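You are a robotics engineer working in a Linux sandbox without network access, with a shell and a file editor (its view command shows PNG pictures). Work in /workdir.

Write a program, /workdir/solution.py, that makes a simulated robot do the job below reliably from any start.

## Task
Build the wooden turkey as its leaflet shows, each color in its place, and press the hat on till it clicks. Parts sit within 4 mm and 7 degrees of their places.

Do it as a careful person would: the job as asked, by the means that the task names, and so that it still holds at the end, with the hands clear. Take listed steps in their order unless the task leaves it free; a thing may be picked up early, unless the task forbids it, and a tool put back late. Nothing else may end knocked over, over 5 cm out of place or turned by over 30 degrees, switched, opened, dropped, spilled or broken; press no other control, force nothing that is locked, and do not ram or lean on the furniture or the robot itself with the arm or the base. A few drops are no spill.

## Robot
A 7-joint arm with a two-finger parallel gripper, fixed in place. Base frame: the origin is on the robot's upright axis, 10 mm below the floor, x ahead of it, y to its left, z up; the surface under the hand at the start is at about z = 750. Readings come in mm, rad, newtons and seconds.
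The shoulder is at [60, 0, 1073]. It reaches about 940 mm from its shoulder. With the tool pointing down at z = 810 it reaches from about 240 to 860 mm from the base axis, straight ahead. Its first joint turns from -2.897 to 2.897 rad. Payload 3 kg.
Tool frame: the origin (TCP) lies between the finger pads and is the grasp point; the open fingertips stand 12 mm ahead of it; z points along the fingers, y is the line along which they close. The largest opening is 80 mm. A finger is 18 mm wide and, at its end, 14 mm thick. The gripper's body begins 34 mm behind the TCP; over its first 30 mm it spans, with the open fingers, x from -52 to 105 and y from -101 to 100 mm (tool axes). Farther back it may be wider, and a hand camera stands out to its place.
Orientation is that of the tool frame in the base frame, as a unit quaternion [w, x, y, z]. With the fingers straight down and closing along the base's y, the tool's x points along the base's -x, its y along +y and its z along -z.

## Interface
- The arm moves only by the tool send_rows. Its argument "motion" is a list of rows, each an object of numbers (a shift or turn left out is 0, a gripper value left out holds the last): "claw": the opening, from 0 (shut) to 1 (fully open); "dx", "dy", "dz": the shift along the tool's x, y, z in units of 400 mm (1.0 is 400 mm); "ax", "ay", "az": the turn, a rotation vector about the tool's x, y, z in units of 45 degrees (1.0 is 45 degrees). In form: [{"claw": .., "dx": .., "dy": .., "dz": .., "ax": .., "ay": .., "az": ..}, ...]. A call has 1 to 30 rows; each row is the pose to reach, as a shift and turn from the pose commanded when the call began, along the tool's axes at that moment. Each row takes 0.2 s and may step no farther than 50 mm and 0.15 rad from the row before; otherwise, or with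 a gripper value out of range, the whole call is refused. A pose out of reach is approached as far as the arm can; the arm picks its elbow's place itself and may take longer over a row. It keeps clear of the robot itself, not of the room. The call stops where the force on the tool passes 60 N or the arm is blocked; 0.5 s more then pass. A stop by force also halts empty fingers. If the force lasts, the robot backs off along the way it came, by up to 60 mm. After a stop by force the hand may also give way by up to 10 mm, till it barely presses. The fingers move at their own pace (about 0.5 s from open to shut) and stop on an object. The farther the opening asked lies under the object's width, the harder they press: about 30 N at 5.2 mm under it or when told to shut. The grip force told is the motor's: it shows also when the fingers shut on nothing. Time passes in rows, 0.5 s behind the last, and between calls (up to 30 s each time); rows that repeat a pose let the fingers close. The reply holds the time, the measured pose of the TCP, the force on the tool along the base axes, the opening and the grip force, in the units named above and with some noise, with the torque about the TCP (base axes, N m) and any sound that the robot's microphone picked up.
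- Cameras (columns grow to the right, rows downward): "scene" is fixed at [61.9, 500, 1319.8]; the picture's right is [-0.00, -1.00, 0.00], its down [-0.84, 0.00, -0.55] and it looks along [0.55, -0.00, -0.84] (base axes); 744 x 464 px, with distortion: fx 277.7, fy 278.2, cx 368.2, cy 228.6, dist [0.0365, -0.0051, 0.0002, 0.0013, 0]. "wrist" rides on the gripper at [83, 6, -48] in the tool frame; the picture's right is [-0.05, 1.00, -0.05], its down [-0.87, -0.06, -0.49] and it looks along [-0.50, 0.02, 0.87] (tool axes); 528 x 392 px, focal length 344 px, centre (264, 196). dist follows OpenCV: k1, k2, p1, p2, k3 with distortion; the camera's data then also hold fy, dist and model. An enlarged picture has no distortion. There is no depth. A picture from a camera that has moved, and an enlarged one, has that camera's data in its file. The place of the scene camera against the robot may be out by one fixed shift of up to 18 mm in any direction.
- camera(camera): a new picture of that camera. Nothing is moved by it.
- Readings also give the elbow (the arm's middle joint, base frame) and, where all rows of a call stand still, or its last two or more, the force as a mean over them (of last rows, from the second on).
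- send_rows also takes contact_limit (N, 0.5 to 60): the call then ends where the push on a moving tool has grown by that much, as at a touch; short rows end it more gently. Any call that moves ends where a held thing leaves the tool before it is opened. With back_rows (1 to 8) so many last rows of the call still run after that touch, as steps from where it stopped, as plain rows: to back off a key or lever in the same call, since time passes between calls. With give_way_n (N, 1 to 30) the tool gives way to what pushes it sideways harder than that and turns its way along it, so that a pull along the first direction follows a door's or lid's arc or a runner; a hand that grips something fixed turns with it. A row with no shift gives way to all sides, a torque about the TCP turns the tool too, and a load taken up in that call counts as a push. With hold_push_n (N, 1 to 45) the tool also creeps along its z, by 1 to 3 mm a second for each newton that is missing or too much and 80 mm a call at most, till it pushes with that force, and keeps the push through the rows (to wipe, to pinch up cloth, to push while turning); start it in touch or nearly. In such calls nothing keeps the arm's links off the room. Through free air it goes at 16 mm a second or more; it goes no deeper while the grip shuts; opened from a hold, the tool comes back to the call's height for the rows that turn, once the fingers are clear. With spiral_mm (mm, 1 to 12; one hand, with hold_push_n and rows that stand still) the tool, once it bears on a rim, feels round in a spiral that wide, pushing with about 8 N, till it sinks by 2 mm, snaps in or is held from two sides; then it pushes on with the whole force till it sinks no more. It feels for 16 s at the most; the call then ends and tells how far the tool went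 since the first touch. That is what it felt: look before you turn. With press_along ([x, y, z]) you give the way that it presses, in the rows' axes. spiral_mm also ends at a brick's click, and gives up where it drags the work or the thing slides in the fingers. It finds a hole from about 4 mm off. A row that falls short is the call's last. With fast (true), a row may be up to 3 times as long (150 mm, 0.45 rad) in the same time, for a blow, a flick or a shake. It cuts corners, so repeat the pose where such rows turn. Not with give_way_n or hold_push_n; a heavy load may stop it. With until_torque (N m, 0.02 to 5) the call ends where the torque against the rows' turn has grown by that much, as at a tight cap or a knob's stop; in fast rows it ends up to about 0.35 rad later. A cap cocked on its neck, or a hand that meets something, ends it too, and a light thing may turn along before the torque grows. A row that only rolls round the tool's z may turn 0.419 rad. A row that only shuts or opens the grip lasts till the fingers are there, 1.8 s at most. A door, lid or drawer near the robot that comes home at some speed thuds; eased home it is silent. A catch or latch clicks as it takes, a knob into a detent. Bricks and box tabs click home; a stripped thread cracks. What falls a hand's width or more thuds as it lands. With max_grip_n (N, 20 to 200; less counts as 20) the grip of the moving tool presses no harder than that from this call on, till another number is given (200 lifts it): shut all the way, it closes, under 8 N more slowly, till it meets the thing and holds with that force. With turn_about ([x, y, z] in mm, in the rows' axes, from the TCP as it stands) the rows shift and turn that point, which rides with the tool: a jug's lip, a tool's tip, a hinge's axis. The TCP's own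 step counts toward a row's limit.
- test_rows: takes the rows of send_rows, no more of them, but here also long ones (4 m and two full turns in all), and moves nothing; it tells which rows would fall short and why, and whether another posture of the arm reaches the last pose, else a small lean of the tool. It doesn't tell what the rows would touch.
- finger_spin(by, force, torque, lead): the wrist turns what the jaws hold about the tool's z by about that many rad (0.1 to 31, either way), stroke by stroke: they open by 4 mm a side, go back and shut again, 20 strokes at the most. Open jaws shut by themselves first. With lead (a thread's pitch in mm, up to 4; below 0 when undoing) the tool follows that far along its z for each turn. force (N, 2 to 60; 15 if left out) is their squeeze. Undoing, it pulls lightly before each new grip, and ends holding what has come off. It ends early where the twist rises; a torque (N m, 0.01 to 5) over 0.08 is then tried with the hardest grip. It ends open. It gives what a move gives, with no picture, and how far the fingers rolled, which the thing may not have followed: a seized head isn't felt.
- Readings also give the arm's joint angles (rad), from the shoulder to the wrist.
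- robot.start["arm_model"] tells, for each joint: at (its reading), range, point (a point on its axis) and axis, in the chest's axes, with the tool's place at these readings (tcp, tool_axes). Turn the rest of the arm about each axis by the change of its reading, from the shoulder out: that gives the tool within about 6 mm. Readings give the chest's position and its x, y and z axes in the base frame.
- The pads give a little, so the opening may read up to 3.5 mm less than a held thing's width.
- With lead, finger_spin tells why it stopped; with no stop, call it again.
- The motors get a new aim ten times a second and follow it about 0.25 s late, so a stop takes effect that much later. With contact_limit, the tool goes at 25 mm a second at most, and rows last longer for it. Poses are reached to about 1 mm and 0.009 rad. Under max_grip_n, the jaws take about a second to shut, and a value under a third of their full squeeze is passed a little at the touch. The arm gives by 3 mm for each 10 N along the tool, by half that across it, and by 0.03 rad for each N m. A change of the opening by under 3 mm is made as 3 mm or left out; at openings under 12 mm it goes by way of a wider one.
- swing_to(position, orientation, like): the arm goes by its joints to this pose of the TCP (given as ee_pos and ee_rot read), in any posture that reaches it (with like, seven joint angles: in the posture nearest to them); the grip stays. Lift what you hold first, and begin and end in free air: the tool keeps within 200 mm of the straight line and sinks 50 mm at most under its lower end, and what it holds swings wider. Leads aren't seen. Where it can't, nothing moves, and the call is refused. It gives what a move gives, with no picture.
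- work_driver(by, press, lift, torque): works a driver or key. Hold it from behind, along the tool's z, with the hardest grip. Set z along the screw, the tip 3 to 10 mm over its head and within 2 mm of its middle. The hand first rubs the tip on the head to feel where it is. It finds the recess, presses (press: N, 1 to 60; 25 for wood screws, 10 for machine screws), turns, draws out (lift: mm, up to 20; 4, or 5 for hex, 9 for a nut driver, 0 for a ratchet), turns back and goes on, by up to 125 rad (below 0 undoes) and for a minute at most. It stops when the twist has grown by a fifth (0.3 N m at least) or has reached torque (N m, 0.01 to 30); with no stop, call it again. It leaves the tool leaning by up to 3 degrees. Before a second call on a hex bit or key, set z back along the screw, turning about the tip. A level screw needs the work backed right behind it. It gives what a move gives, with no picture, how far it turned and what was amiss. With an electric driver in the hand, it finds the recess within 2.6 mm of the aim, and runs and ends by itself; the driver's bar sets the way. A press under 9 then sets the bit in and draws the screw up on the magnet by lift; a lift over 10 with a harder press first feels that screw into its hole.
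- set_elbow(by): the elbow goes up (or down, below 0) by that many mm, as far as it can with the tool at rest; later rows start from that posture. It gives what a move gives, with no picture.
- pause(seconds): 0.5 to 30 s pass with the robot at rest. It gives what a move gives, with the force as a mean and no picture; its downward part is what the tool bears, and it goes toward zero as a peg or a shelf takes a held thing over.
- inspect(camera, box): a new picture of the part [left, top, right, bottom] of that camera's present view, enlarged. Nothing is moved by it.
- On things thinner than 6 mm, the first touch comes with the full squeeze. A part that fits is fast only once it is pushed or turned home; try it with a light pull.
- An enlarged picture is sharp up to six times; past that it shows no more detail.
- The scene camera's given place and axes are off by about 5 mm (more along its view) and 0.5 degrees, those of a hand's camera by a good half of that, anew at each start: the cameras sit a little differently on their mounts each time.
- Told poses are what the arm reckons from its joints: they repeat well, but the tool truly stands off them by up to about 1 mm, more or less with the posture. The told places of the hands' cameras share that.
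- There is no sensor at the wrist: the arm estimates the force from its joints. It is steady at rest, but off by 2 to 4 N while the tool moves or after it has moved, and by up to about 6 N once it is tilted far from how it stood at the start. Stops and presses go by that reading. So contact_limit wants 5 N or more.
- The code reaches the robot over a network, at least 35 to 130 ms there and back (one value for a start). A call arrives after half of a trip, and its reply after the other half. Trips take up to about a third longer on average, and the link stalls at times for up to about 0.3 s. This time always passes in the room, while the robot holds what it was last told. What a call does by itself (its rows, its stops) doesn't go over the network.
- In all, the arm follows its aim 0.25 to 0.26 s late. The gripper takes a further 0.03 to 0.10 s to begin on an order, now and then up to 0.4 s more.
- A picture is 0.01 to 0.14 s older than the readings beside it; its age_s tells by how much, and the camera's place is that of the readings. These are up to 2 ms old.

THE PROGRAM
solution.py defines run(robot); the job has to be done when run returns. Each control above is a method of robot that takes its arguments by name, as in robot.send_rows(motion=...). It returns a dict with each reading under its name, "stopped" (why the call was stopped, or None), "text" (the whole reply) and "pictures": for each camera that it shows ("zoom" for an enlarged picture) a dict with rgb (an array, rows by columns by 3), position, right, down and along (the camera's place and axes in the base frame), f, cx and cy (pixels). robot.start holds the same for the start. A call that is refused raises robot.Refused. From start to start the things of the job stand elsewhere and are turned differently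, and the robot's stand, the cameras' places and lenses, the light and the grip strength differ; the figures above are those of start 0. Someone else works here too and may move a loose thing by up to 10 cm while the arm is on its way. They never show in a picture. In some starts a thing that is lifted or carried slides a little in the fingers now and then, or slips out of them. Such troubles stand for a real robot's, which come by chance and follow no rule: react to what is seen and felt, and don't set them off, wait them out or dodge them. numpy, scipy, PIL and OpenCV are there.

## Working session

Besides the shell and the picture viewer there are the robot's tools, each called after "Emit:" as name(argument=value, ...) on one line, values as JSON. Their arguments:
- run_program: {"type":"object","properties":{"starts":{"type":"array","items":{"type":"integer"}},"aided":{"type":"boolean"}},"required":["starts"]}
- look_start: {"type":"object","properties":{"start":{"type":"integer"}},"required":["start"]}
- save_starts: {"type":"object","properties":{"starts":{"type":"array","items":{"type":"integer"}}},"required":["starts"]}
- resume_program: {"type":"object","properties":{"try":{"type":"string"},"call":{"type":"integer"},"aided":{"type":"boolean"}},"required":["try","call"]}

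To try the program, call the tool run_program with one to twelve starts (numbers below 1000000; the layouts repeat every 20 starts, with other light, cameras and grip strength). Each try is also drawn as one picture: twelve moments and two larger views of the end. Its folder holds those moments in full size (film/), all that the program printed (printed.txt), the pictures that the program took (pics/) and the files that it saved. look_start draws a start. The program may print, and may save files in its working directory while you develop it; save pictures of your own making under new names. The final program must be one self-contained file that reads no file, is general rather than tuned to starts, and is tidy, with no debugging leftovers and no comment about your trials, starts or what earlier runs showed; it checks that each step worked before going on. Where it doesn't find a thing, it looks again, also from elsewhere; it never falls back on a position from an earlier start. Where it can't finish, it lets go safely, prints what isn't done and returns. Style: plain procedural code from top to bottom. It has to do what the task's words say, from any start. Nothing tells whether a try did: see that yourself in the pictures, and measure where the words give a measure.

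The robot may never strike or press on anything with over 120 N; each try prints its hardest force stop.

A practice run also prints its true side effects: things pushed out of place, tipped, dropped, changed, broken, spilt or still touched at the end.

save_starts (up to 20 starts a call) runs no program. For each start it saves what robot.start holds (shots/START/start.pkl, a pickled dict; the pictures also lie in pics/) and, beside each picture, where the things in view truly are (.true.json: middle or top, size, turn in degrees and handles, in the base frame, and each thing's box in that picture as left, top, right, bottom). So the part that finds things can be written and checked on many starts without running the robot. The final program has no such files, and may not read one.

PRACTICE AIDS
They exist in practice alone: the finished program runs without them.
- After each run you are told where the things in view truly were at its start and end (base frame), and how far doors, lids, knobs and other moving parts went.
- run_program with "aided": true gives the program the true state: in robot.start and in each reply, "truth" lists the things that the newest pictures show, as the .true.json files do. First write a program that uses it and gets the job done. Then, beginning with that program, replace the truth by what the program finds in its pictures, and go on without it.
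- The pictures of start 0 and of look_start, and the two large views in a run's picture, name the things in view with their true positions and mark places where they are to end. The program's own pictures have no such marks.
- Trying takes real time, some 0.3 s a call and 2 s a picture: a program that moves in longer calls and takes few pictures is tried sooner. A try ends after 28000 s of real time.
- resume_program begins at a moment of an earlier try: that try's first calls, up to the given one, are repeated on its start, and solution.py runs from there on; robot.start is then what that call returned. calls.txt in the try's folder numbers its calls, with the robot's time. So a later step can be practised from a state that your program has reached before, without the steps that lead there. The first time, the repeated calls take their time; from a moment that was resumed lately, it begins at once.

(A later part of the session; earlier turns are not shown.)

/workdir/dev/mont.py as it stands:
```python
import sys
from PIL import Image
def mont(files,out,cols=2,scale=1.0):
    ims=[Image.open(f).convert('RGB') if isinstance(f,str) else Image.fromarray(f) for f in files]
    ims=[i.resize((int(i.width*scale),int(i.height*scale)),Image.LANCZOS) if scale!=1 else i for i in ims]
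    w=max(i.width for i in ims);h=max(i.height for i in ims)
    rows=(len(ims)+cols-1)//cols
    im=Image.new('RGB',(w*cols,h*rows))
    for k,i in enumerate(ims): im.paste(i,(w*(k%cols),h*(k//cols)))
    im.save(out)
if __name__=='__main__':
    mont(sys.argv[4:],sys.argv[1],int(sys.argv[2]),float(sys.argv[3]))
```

```bash
cd /workdir && cat dev/src/4_find.py dev/src/5_plan.py
```

```text
# ---------------------------------------------------------------- finding things

KEYS = {  # a point well inside the main colour of each kind
    "large": (0, 0, 85), "small": (0, 0, 62), "wing": (0, 0, 50), "head": (0, 0, 60), "hat": (0, 0, 12),
    "pumpkin": (0, 0, 14), "body": (0, 21, 70), "rack": (0, 0, RACK_TOP),
    "leaflet": apply(SHEET, (TOP_VIEW[0], 0, TOP_VIEW[1] + 12)),
}
GRID = np.dstack([*np.meshgrid(np.arange(-500, 1050, 4.0), np.arange(-1050, 1050, 4.0)), np.zeros((525, 388))])


def key_of(thing):
    return apply(thing["pose"], np.multiply(KEYS[thing["kind"]], W["scale"]))


def ways_to_rest(kind):
    """The ways in which a kind of thing stands or lies, the likeliest first: for each, its turns."""
    def spun(tip, span, step, rolls=(0,)):
        return [turn(z=a) @ turn(x=tip) @ turn(z=roll) for a in range(0, span, step) for roll in rolls]

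    if kind in BLADES:
        return [spun(0, 180, 15), spun(90, 360, 10)]
    return {"head": [spun(83, 360, 12, (-60, 60))], "body": [spun(0, 360, 6)], "rack": [spun(0, 180, 3)],
            "hat": [spun(0, 1, 1), spun(112, 360, 15), spun(180, 1, 1)], "leaflet": [spun(0, 360, 5)],
            "pumpkin": [spun(0, 1, 1), spun(90, 360, 15), spun(135, 360, 20)]}[kind]


def resting(kind, turned, spot):
    """The pose in which a turned thing rests on the ground with its key point over a spot."""
    key = key_of({"kind": kind, "pose": turned})
    floor = ground(spot) if kind in KIT else W["table"]
    return shift(*(spot - key)[:2], floor - apply(turned, shape(kind)["corners"])[:, 2].min()) @ turned


def in_sight(picture, points, covers=()):
    """Which points lie in a picture, and clear of the fingers and of the main pieces of some things."""
    clear = np.ones(picture["rgb"].shape[:2], np.float32)
    solid = [apply(pose, FINGER) for pose in picture["fingers"]]
    for corners in solid + [apply(thing["pose"], shape(thing["kind"])["pieces"][0][1]) for thing in covers]:
        cv2.fillConvexPoly(clear, cv2.convexHull(project(picture, corners).astype(np.int32)), 0)
    pixels = project(picture, points)
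    return in_frame(picture, pixels) & (sample(clear, pixels) > 0.99)


def likely_spots(pictures, tone, height, size, count):
    """Where the pictures agree on a patch of a tone, about that large and that high over the table."""
    points = GRID + (0, 0, W["table"] + height)
    total, views = 0, 1
    for picture in pictures:
        seen = in_sight(picture, points, of_kind("leaflet", "body"))
        total, views = total + seen * sample(tone_map(picture, tone), project(picture, points)), views + seen
    votes = (total / views).astype(np.float32)
    votes = cv2.GaussianBlur(votes, (0, 0), size / 16) - 0.8 * cv2.GaussianBlur(votes, (0, 0), size / 4)
    peaks = (votes == cv2.dilate(votes, np.ones((11, 11)))) & (votes > 0.04)
    return points[peaks][np.argsort(-votes[peaks])[:count]]


def best_views(pictures, spot, count=5):
    seeing = [picture for picture in pictures if in_sight(picture, spot[None])[0]]
    return sorted(seeing, key=lambda picture: -pixels_per_mm(picture, spot))[:count]


def neighbours(thing, spot):
    """What may hide a thing that is near a spot."""
    return [other for other in known_things(thing) if other["kind"] not in ("rack", "leaflet")
            and np.linalg.norm(middle_of(other) - spot) < 130 + shape(other["kind"])["radius"]]


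def settle(thing, pose, pictures, others):
    """Fits a thing from a rough pose. Returns how well the pictures bear it out, and the pose."""
    spread = (6, 6, W["table doubt"], 0.1, 0.1, 4)
    if thing["kind"] in KIT:
        spread = (4, 4, 2, 2, 2, 8) if lean(pose) < 10 else (4, 4, 4, 8, 8, 8)
    pose, share = refine(dict(thing, pose=pose), pictures, spread, others, reaches=(6, 4, 3, 2))
    contrast = search(thing, pictures, [pose], others=others)[0][0]
    return np.sqrt(share * max(contrast, 0)), pose


def sightings(thing, pictures, turns):
    """Where a thing may rest in one of some turns: (merit, pose), the best first."""
    kind = thing["kind"]
    tone = thing["colour"] or ("rack" if kind == "rack" else "walnut")
    size = {"rack": 260, "body": 100, "leaflet": 50}.get(kind, 1.3 * shape(kind)["radius"] if lean(turns[0]) else 26)
    height = key_of(dict(thing, pose=resting(kind, turns[0], np.zeros(3))))[2] - W["table"] + 5
    count, reach = (9, 9 + size / 7) if kind in KIT else (4, 15 + size / 3)
    found = []
    for spot in likely_spots(pictures, tone, height, size, count):
        views, others = best_views(pictures, spot), neighbours(thing, spot)
        poses = [resting(kind, turned, spot) for turned in turns]
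        rough = search(thing, views[:3], poses, reach, 2.2 + reach / 20, 2.5 + size / 60)[:5]
        rough = search(thing, views, [pose for _, pose in rough], 6, 2, 2.5, others)[:2]
        if rough[0][0] > 0.06:
            found.append(max((settle(thing, pose, views, others) for _, pose in rough), key=lambda fit: fit[0]))
    return sorted(found, key=lambda fit: -fit[0])


def is_taken(thing, pose):
    """Whether something else is known to be where a thing would be."""
    key = key_of(dict(thing, pose=pose))
    for other in known_things(thing):
        local = apply(inverse(other["pose"]), key)[None]
        pieces = [piece[1:] for piece in shape(other["kind"])["pieces"]]
        if other["kind"] in (*KIT, "leaflet", thing["kind"]) and gap_to(pieces, local) < 2.5:
            return True
        if other["kind"] == "body" and gap_to(pieces[:1], local) < 1:
            return True
    return False


def find(thing, pictures):
    """Looks for a thing all over some pictures, and notes its pose, or None."""
    best, thing["pose"], thing["base"] = (0.3, None), None, None
    for turns, weight in zip(ways_to_rest(thing["kind"]), (1, 0.9, 0.8)):
        fits = [(merit * weight, pose) for merit, pose in sightings(thing, pictures, turns)]
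        best = max([best] + [fit for fit in fits if not is_taken(thing, fit[1])], key=lambda fit: fit[0])
        if best[0] > 0.6:
            break
    thing["merit"], thing["pose"] = best
    return thing["pose"] is not None


def learn_tones(pictures):
    """Finds what neutral grey and the table look like in this light."""
    tones = np.vstack([tone_of(cv2.resize(p["rgb"][:290], None, fx=0.2, fy=0.2, interpolation=cv2.INTER_AREA))
                       .reshape(-1, 3) for p in pictures])
    warmth = tones[:, 0] + tones[:, 1]
    low, high = np.percentile(warmth, (2, 12))
    W["neutral"] = np.median(tones[(warmth >= low) & (warmth <= high)], axis=0)
    W["table tone"] = np.median(tones, axis=0)
    W["neutral"][2] = W["table tone"][2] - 0.2
    racks = of_kind("rack")
    if racks:
        square = box(np.linspace(-1, 1, 9), np.linspace(-1, 1, 9), (1,)) * (*RACK, RACK_TOP) * W["scale"]
        rim = square[np.abs(square[:, 0]) > 110] * (1.12, 1, 0)
        W["neutral"] = tone_at(pictures, np.vstack([apply(rack["pose"], 0.9 * square) for rack in racks]))
        W["table tone"] = tone_at(pictures, np.vstack([apply(rack["pose"], rim) for rack in racks]))
    for picture in pictures:
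        picture["maps"].clear()


def tone_at(pictures, points):
    colours = [sample(cv2.blur(p["rgb"], (3, 3)), project(p, points))[in_sight(p, points)] for p in pictures]
    return np.median(tone_of(np.vstack(colours)), axis=0)


def find_clutter(pictures):
    """Fences the hand into the area that is seen to be open, since walls may stand beyond it, and
    takes every wide patch of the table that is neither bare nor known for an obstacle."""
    bearings, ranges = np.meshgrid(np.radians(np.arange(-150, 150, 0.5)), np.arange(300, 1100, 6.0))
    points = np.dstack([ranges * np.cos(bearings), ranges * np.sin(bearings), np.full(ranges.shape, W["table"])])
    bare = views = 0
    for picture in pictures:
        tones = tone_of(sample(cv2.blur(picture["rgb"], (5, 5)), project(picture, points)))
        seen = in_sight(picture, points, of_kind("leaflet", "body", *KIT))
        bare = bare + seen * (np.linalg.norm((tones - W["table tone"])[..., :2], axis=-1) < 0.065)
        views = views + seen
    free = (bare > 0.3 * views) | (ground(points) > W["table"])
    known = cKDTree(np.vstack([cloud_of(thing)[:, :2] for thing in known_things()]))
    free |= known.query(points[..., :2], distance_upper_bound=9)[0] < 9
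    free = cv2.morphologyEx(free.astype(np.uint8), cv2.MORPH_OPEN, np.ones((3, 3)))
    _, labels, sizes, _ = cv2.connectedComponentsWithStats(free)
    table = points[labels == 1 + sizes[1:, cv2.CC_STAT_AREA].argmax()]
    W["fence"] = ConvexHull(np.vstack([table, lathe(((480, 0),))])[:, :2]).equations
    blocked = (free == 0) & (np.cumsum(free, axis=0) > 8)
    blocked = cv2.morphologyEx(blocked.astype(np.uint8), cv2.MORPH_OPEN, np.ones((7, 7)))
    rim = blocked > cv2.erode(blocked, np.ones((3, 3)))
    top = points[::2, ::2][blocked[::2, ::2] > 0] + (0, 0, 100)
    W["clutter"] = np.vstack([top] + [points[rim] + (0, 0, z) for z in range(10, 101, 10)])


def ring(bearings, radius, slant, away, height=0):
    return [view_pose(apply(turn(z=a), (radius, 0, W["table"] + height)), a, slant, away) for a in bearings]


def survey(robot, offset=0):
    """Pictures of the whole work area, from a near arc and a far one."""
    middle = heading(W["body bearing"]) + offset
    return look_from(robot, ring(middle + np.arange(-48, 49, 16), 560, 30, 450)
                     + ring(middle - np.arange(-45, 46, 15), 730, 22, 420))


def find_body_and_leaflet(robot):
    pictures, first = [], heading(W["tool"][:3, 3])
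    for bearings in ((-25, 0, 25), (40, 12, -12, -40), (-60, 60)):
        pictures += look_from(robot, ring(first + np.array(bearings), 600, 36, 480))
        learn_tones(pictures)
        if find(W["body"], pictures):
            W["body bearing"] = W["body"]["pose"][:3, 3]
            behind = np.linalg.norm(W["body bearing"][:2]) + 190
            pictures += look_from(robot, ring(heading(W["body bearing"]) + np.array((12, -12)), behind, 48, 470, 90))
            if find(W["leaflet"], pictures) and find(W["body"], pictures):
                return pictures
    raise RuntimeError("the turkey's body and the leaflet were not both found")


def measure_body(robot):
    """Looks at the body from all round, to learn its pose, the kit's size and the camera's seat."""
    body = W["body"]
    centre, bearing = key_of(body), heading(W["body bearing"])
    views = [view_pose(centre + apply(turn(z=bearing), (0, aside, 0)), bearing + swing, slant, away)
             for swing, slant, away, aside in ((-80, 35, 260, 0), (0, 38, 380, 150), (0, 25, 450, 0),
                                               (0, 25, 190, 0), (0, 38, 380, -150), (80, 35, 260, 0), (170, 20, 230, 0))]
    pictures = look_from(robot, views, ball(centre, 68, 12))
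    rough, trials = (body["pose"], W["mount"], W["scale"]), []
    for half_turn in (0, 180):
        body["pose"] = shift(centre) @ turn(z=half_turn) @ shift(-centre) @ rough[0]
        W.update(mount=rough[1], scale=rough[2], shapes={})
        trials.append((calibrate(body, pictures), body["pose"], W["mount"], W["scale"]))
    share, body["pose"], mount, scale = max(trials, key=lambda trial: trial[0])
    W.update({"mount": mount, "scale": scale, "shapes": {}, "table": body["pose"][2, 3], "table doubt": 0.3})
    if share < 0.6:
        raise RuntimeError("what was taken for the body doesn't fit its shape")


def find_racks(pictures):
    W["things"] = [thing for thing in W["things"] if thing["kind"] not in ("rack", "holder")]
    for _ in LAST_HOLDER:
        find(new_thing("rack"), pictures)
    for rack in of_kind("rack"):
        place = rack["pose"][:3, 3]
        if rack["pose"][:2, 1] @ place[:2] < 0:
            rack["pose"] = rack["pose"] @ turn(z=180)
        on_left = np.cross(W["body bearing"], place)[2] > 0
        for x, y in (*HOLDERS, LAST_HOLDER[int(on_left)]):
            new_thing("holder", None, rack, sized(shift(x, y, RACK_TOP)))
    learn_tones(pictures)


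def read_leaflet(robot):
    """The colours of the feathers and pumpkins, from left to right, as the view from above shows them."""
    spots = {"large": [((x - 2, 70.3), (x, 70.3), (x + 2, 70.3)) for x in (53.3, 78.3, 103.3, 126.7, 151.7)],
             "small": [((x - 2, 57.3), (x, 57.3), (x + 2, 57.3)) for x in (73.3, 95, 113.3, 136.7)],
             "pumpkin": [((x - 5, 23.5), (x, 18.5), (x + 5, 23.5)) for x in (63.7, 146.3)]}
    leaflet, readings = W["leaflet"], []
    for aside, slant in ((-15, 32), (15, 32), (0, 42), (-30, 25), (30, 25)):
        panel = apply(leaflet["pose"] @ sized(PAGE), (box((-62, 62), (-40, 40), (0,)) + (*TOP_VIEW, 0)) * W["scale"])
        view = view_pose(panel.mean(0), heading(leaflet["pose"][:, 1]) + aside, slant, 340)
        for picture in look_from(robot, [view], panel):
            pose = search(leaflet, [picture], [leaflet["pose"]], 10, 1.5, 1.5)[0][1]
            pose, share = refine(dict(leaflet, pose=pose), [picture], (4, 4, 2, 0.5, 0.5, 3), frame=shift(panel.mean(0)))
            reading = {}
            for kind, places in spots.items():
                tones = [tone_at([picture], apply(pose @ sized(PAGE), np.c_[place, np.zeros(3)] * W["scale"]))
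                         - W["neutral"] for place in places]
                reading[kind] = min(itertools.permutations(KIT[kind]), key=lambda order: sum(
                    np.linalg.norm((tone - TONES[name])[:2]) ** 2 for tone, name in zip(tones, order)))
            if share > 0.5:
                if reading in readings:
                    return reading
                readings.append(reading)
    raise RuntimeError("the leaflet could not be read")


def wake(robot):
    """Takes down what the robot tells of itself at the start."""
    start = robot.start
    W.clear()
    W.update({"things": [], "shapes": {}, "scale": 0.96, "mount": np.eye(4), "table": 745.0, "table doubt": 8,
              "clutter": np.zeros((1, 3)), "fence": np.array([[0, 0, -99]]), "held": None})
    note(start)
    W["chest"] = shift(start["chest position"])
    W["chest"][:3, :3] = np.transpose(start["chest axes"])
    W["arm"] = {key: np.array(start["arm_model"][key], float) for key in ("at", "range", "point", "axis")}
    W["arm"].update(tool=inverse(W["chest"]) @ W["tool"], range=W["arm"]["range"] + (0.08, -0.08))
    W["arm"]["range"][3, 0] = 0.62  # the elbow stays a little bent
    W["lens"] = picture_from(start["pictures"]["wrist"], W["tool"], W["opening"])
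    W["camera"] = inverse(W["tool"]) @ W["lens"]["told"]
    camera = np.vstack([apply(W["camera"], CAMERA_CASE), box((30,), (-8, 8), (-80, -100))])
    W["hand"] = [(corners, faces_of(corners)) for corners in (*HAND_PIECES, camera)]
    W["finger"] = [(corners, faces_of(corners)) for corners in FINGER_PIECES]
    W["body"], W["leaflet"] = new_thing("body"), new_thing("leaflet")
    W["pegs"] = [new_thing("peg", None, W["body"], sized(shift(x, y, PLATE_TOP))) for x, y in PEGS]
    W["parts"] = [new_thing(kind, colour) for kind, colours in KIT.items() for colour in colours]


def take_stock(robot):
    """Finds the body, the leaflet, the racks and the parts. Returns what the leaflet asks for."""
    first_pictures = find_body_and_leaflet(robot)
    measure_body(robot)
    pictures = survey(robot)
    find_racks(pictures)
    if not find(W["leaflet"], first_pictures):
        raise RuntimeError("the leaflet was not found")
    for part in W["parts"]:
        find(part, pictures)
    find_clutter(pictures)
    return read_leaflet(robot)


# ---------------------------------------------------------------- choosing grasps

HOVER = 60.0  # how far from a grasp or a place the hand pauses


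def grasp_shapes(kind):
    """Ways to hold a kind of part, but for turns about its own axis: (cost, tool's pose in the part)."""
    def hold(height, turned, back):
        return shift(0, 0, height * W["scale"]) @ turned @ shift(0, 0, back) @ turn(y=180)

    if kind in BLADES:
        tip, widest = BLADES[kind][-1][1], max(BLADES[kind])[1]
        by_faces = [(cost + (a / 50) ** 2, hold(tip - 18, turn(y=a), back))
                    for a in range(-45, 46, 15) for cost, back in ((0, 5), (0.4, 14), (0.9, 18))]
        by_edges = [(1 + (a / 50) ** 2, hold(widest - abs(a) / 9, turn(y=a) @ turn(x=b) @ turn(z=90), 3))
                    for a in ((0, -23, 23, -34, 34) if kind == "wing" else (0,)) for b in range(-90, 91, 15)]
        return by_faces + by_edges
    if kind == "head":
        return [(0, hold(BALL, turn(y=a), 4)) for a in range(-90, 91, 10)]
    if kind == "hat":
        by_crown = [((a / 60) ** 2, shift(0, 0, apply(turn(y=a), FINGER_PIECES[0])[:, 2].max()) @ hold(4.5, turn(y=a), 0))
                    for a in range(-90, 91, 15)]
        return by_crown + [(3, hold(1.5, turn(y=a), 3)) for a in range(135, 226, 15)]
    by_stem = [(2.5, hold(31, turn(y=a), 9 + abs(a) / 8)) for a in (-15, 0, 15)]
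    return [(0, hold(13.5, turn(y=a), 4)) for a in range(-180, 180, 15)] + by_stem


def squared(part):
    """A part's pose as it will be between the fingers, which set right a slight lean."""
    pose = part["pose"]
    return shift(pose[:3, 3]) @ turn(z=heading(pose[:, 0])) if lean(pose) < 5 else pose


def tool_on(part, grasp):
    """The tool's pose for a grasp, lifted where the fingertips would meet the ground."""
    tool = squared(part) @ grasp
    tips = apply(tool, box((-9, 9), (-38, -20, 20, 38), (12,)))
    return shift(0, 0, np.clip((ground(tips) + 0.8 - tips[:, 2]).max(), 0, 12)) @ tool


def grasps(part):
    """The grasps that a part offers where it is: (cost, shape, tool's pose in the part, width), cheap first."""
    kind, pose, cloud = part["kind"], squared(part), shape(part["kind"])["cloud"]
    rolls = (0, 180)
    if kind not in BLADES:
        rolls = range(0, 360, 20) if lean(pose) < 15 else heading(pose[2]) + np.array(rolls)
    found = []
    for (cost, grasp), roll in itertools.product(grasp_shapes(kind), rolls):
        grasp = turn(z=roll) @ grasp
        if (pose @ grasp)[2, 2] > -0.25:
            continue
        local = apply(inverse(tool_on(part, grasp)) @ pose, cloud)
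        between = local[(np.abs(local[:, 0]) < 9) & (np.abs(local[:, 2] - 2) < 8.5), 1]
        if len(between) > 3 and gap_to(W["hand"], local) > 3:
            grasp = grasp @ shift(0, (between.min() + between.max()) / 2, 0)
            found.append((cost, grasp, inverse(pose) @ tool_on(part, grasp), np.ptp(between)))
    return sorted(found, key=lambda entry: entry[0])


def way_out(pose):
    """The way in which a part leaves a place: along its axis, or straight up where it lies."""
    return pose[:3, 2] if lean(pose) < 66 else np.array([0.0, 0.0, 1.0])


def stop_cost(tool, opening, out, around, known):
    """How good a pose is for taking or leaving a part. Returns a cost and the joints."""
    label = np.round(np.r_[tool[:3].ravel() * 20, opening / 4, out * 20]).astype(int).tobytes()
    if label not in known:
        known[label] = (np.inf, None)
        hovers = [tool @ shift(0, 0, -HOVER), shift(out * HOVER) @ tool]
        room = hand_room(tool, opening, around)
        joints = posture_for(tool) if room > 0.5 else None
        if joints is None or arm_room(joints, around) < 5:
            return known[label]
        worst = strain(joints)[0]
        for hover in hovers:
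            there = posture_for(hover, joints)
            worst = np.inf if there is None else max(worst, strain(there)[0])
            for pose in ((tool + hover) / 2, hover, shift(0, 0, 50) @ hover):
                room = min(room, hand_room(pose, opening, around))
        if room > 0.5:
            known[label] = (0.03 * max(0, 11 - room) ** 2 + 0.35 * worst + 1 + tool[2, 2], joints)
    return known[label]


def openings(width):
    """How wide the fingers are to be for coming over a part, and for letting it go."""
    return width + 17, width + 7


def best_move(part, places, around, known, limit=np.inf):
    """The best way to bring a part to one of some places (cost, base, pose in the base), or None."""
    best, held = None, part is W["held"]
    for cost, grasp, in_part, width in [(0, None, inverse(W["in hand"]), W["opening"])] if held else grasps(part):
        if cost >= limit:
            break
        take = (0, None)
        if not held:
            take = stop_cost(squared(part) @ in_part, openings(width)[bool(part["base"])], way_out(part["pose"]),
                             around, known)
        for extra, base, within in places:
            if cost + take[0] + extra < limit:
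                goal = base["pose"] @ within if base else within
                leave = stop_cost(goal @ in_part, openings(width)[1], way_out(goal if base else np.eye(4)), around, known)
                if cost + take[0] + extra + leave[0] < limit:
                    limit = cost + take[0] + extra + leave[0]
                    best = {"cost": limit, "part": part, "grasp": grasp, "width": width, "base": base,
                            "within": within, "take joints": take[1], "leave joints": leave[1]}
    return best


def free_spots(part, count=4):
    """Roomy, flat spots within easy reach."""
    spots = GRID[::5, ::5].reshape(-1, 3)
    spots = spots[np.abs(np.linalg.norm(spots, axis=1) - 570) < 130]
    rims = ground(spots[:, None] + lathe(((45, 0),), 8)) - W["table"]
    spots = spots[(np.abs(rims - RACK_TOP * W["scale"]) < 1).all(1)]
    tall = surroundings(part, *of_kind("rack")).data
    room = cKDTree(tall[:, :2]).query(spots[:, :2])[0]
    chosen = []
    while len(chosen) < count and room.max(initial=0) > 32:
        chosen.append(spots[room.argmax()])
        room[np.linalg.norm(spots - chosen[-1], axis=1) < 110] = 0
    return chosen


def waiting_places(part):
    """Where a part can be left to be taken anew: places where it stands, and failing these, where it lies."""
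    kind, spots = part["kind"], free_spots(part)
    if kind in ("hat", "pumpkin"):
        tips = [tip for tip in ((25, 60) if kind == "pumpkin" else (25, 112)) if tip < lean(part["pose"]) - 30]
        standing = [(0, None, resting(kind, turn(z=a), spot)) for spot in spots for a in range(0, 360, 40)]
        lying = [(tip / 15, None, resting(kind, turn(z=a) @ turn(x=tip) @ turn(z=roll - heading(part["pose"][2])), spot))
                 for spot in spots for a in range(0, 360, 40) for tip in tips for roll in (90,)]
        return standing, lying
    loose = cKDTree(np.vstack([cloud_of(other) for other in of_kind(*KIT) if other is not part] + [W["clutter"]]))
    standing = [(0, holder, turn(z=a)) for holder in of_kind("holder") for a in (0, 180)
                if loose.query(cloud_of(dict(part, pose=holder["pose"] @ turn(z=a))))[0].min() > 7]
    lying = [(0, None, resting(kind, turn(z=heading(spot) + a - heading(part["pose"][:, 2])) @ part["pose"], spot))
             for spot in spots for a in (135, 180, 225) if lean(part["pose"]) > 60]
    return standing, lying


def plan_for(part, base, within, direct=False):
    """The next move for a part on its way to its place, or None."""
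    step = {"head": 360, "hat": 20, "pumpkin": 20}.get(part["kind"], 180)
    places = [(0, base, within @ turn(z=a)) for a in range(0, 360, step)]
    around, known = surroundings(part), {}
    best = best_move(part, places, around, known)
    if direct or best and best["cost"] < 6:
        return best
    standing, lying = waiting_places(part)
    detours = []
    for _, stand, pose in standing:
        onward = best_move(dict(part, pose=stand["pose"] @ pose if stand else pose, base=None), places, around, known)
        if onward:
            detours.append((onward["cost"] + 1, stand, pose))
    detour = best_move(part, detours, around, known, best["cost"] if best else np.inf)
    return detour or best or best_move(part, lying, around, known)


def leaflet_steps(colours):
    """The steps of the leaflet in their order; each lists its places as (kind, colour, base, pose in the base)."""
    steps, head = [], next(part for part in W["parts"] if part["kind"] == "head")
    for kind in ("large", "small", "wing", "head"):
        y, angles = ROWS[kind]
        places = sorted(zip(angles, colours.get(kind, KIT[kind])), key=lambda place: -abs(place[0]))
        steps.append([(kind, colour, W["body"], sized(slot_frame(y, angle))) for angle, colour in places])
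    steps.append([("hat", "black", head, sized(shift(0, 0, HAT_SEAT)))])
    steps.append([("pumpkin", colour, peg, np.eye(4)) for colour, peg in zip(colours["pumpkin"], W["pegs"])])
    return steps
```

```bash
cd /workdir && cat dev/build.sh dev/stock.py dev/common.py dev/t_plan.py; ls runs | tail -20; ls runs/013_start50 2>/dev/null
```

```text
#!/bin/bash
# build.sh [extra dev file appended]
cd /workdir
cat dev/src/*.py > dev/lib.py
cat dev/lib.py $1 > solution.py
import pickle,time,traceback
np.set_printoptions(precision=2,suppress=True,linewidth=180)
REC=[];LOG=open('log.txt','w')
_look,_note,_find,_cal=look,note,find,calibrate
def look(robot,points=None):
    p=_look(robot,points);REC.append((dict(p,maps={},rgb=cv2.imencode('.png',p['rgb'])[1]),W['tool'],W['joints']));return p
def note(reply,target=None):
    a=_note(reply,target)
    if target is not None: print('   mv',reply['time'],target[:3,3].round(),W['tool'][:3,3]-target[:3,3],np.degrees(rotation_vector(inverse(target)@W['tool'])),W['joints'],reply['stopped'],file=LOG,flush=True)
    return a
def find(t,P):
    r=_find(t,P);print('find',t['kind'],t['colour'],round(t['merit'],2),r and (middle_of(t).round(),round(lean(t['pose']))),file=LOG,flush=True);return r
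def calibrate(b,P):
    r=_cal(b,P);print('cal',r,W['scale'],W['mount'][:3,3],file=LOG);return r
def run(robot):
    sw=robot.swing_to
    class R:
        def __getattr__(s,k): return getattr(robot0,k)
        def swing_to(s,**k):
            try: return sw(**k)
            except robot0.Refused as e: print('REFUSED',e,np.round(k['position']),np.array(k['like']),file=LOG);raise
    robot0=robot;robot=R()
    wake(robot);ans=None
    try: ans=take_stock(robot);print(' '.join(''.join(c[0] for c in v) for v in ans.values()),[p['kind'] for p in W['parts'] if p['pose'] is None])
    except Exception: print(traceback.format_exc()[-600:])
    pickle.dump((REC,robot.start,dict(W,shapes={}),ans),open('stock.pkl','wb'))
import sys,pickle,time; sys.path.insert(0,'/workdir/dev')
import lib
from lib import *
from mont import mont
np.set_printoptions(precision=2,suppress=True,linewidth=180)
def reset():
    W.clear();W.update(shapes={},scale=.96,mount=np.eye(4),neutral=np.array([-.06,-.03,4.65]))
def rough_neutral(pics):
    t=np.vstack([tone_of(cv2.resize(p['rgb'][:290],None,fx=.2,fy=.2,interpolation=cv2.INTER_AREA)).reshape(-1,3) for p in pics])
    s=t[:,0]+t[:,1];lo,hi=np.percentile(s,(2,12));W['neutral']=np.median(t[(s>lo)&(s<hi)],0)
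def draw(p,things,k=1,crop=None,others=()):
    im=cv2.resize(p['rgb'],None,fx=k,fy=k,interpolation=cv2.INTER_CUBIC);im=np.clip(im*(120/im.mean()),0,255).astype(np.uint8)
    for t in things:
        if t['pose'] is None: continue
        X,n,tn=outline(t,p,120,blockers(p,others))
        for q in project(p,X): cv2.circle(im,tuple(np.int32(((q+.5)*k-.5)*16)),14,(0,255,0),-1,shift=4)
    if crop:
        c=project(p,middle_of(things[0]))*k;im=cv2.getRectSubPix(im,(crop,crop),(float(c[0]),float(c[1])))
    return im
def true_pose(t): return shift(t['centre'][0],t['centre'][1],t['foot_top_z'][0])@turn(z=t['yaw'])
def ortho(P,F,hx,hy,res=1.0,rows=300):
    X=np.stack(np.meshgrid(np.arange(-hx,hx+1e-6,res),-np.arange(-hy,hy+1e-6,res)),-1);X=np.dstack([X,np.zeros(X.shape[:2])]);X=apply(F,X)
    best=np.full(X.shape[:2],-1.);im=np.zeros(X.shape[:2]+(3,),np.uint8)
    for p in P:
        u=project(p,X);ok=in_frame(p,u)&(u[...,1]<rows);w=unit(eye(p)[:3,3]-X)@F[:3,2]*ok
        v=cv2.remap(p['rgb'],u.astype(np.float32),None,cv2.INTER_CUBIC);m=(w>best)&ok;im[m]=v[m];best[m]=w[m]
    return im
def load(s):
    tr,o,st=pickle.load(open(f'/workdir/runs/010_start{s}/survey.pkl','rb'));reset()
    body,w=pickle.load(open(f'/workdir/dev/cal_{s}.pkl','rb'));W.update(w)
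    return tr,[picture_from(x[2],x[1],80) for x in o],body
import glob
def stock(s):
    f=sorted(glob.glob(f'/workdir/runs/*_start{s}/stock.pkl'))[-1];REC,st,w,ans=pickle.load(open(f,'rb'))
    W.clear();W.update(w)
    return [dict(p,rgb=cv2.imdecode(p['rgb'],1),tool=T,joints=q) for p,T,q in REC],st,ans
def survey_of(P):
    z=[abs(p['f']-W['lens']['f'])>1 for p in P];i=z.index(True);return [p for p,k in zip(P[i:],z[i:]) if not k]
from common import *
for s in map(int,sys.argv[1:]):
    w,ans=pickle.load(open(f'dev/w_{s}.pkl','rb'));W.clear();W.update(w);t0=time.time();out=''
    if s==59: continue
    for step in leaflet_steps(ans):
        for kind,col,base,within in step:
            for k in range(3):
                ps=[plan_for(p,base,within,True) for p in W['parts'] if p['kind']==kind and p['colour']==col and not p['base']];ps=[p for p in ps if p and p['cost']<6]
                if not ps: ps=[plan_for(p,base,within) for p in W['parts'] if p['kind']==kind and p['colour']==col and not p['base']];ps=[p for p in ps if p]
                if not ps:
                    out+=f' {kind[:2]}:FAIL';p=[p for p in W['parts'] if p['kind']==kind and p['colour']==col and not p['base']][0];p.update(base=base,within=within);break
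                m=min(ps,key=lambda m:m['cost']);p=m['part'];T=tool_on(p,m['grasp']);G=inverse(squared(p))@T
                goal=m['base']['pose']@m['within'] if m['base'] else m['within']
                out+=f" {kind[:2]}{'' if m['base'] is base else '*'}:{m['cost']:.1f}"+(f"({180-lean(T):.0f},{180-lean(goal@G):.0f},{hand_room(goal@G,m['width']+7,surroundings(p)):.0f})" if kind not in('large','small') or m['cost']>4 else '')
                p['pose']=goal
                if m['base'] is base: p.update(base=base,within=m['within']);break
    print(s,out,round(time.time()-t0))
010_start23
010_start24
010_start25
010_start26
010_start27
010_start28
010_start29
011_start24
011_start29
012_start50
012_start51
013_start50
013_start52
013_start53
013_start54
013_start55
013_start56
013_start57
013_start58
013_start59
calls.txt
film
film.png
log.txt
pics
printed.txt
solution.py
stock.pkl
```

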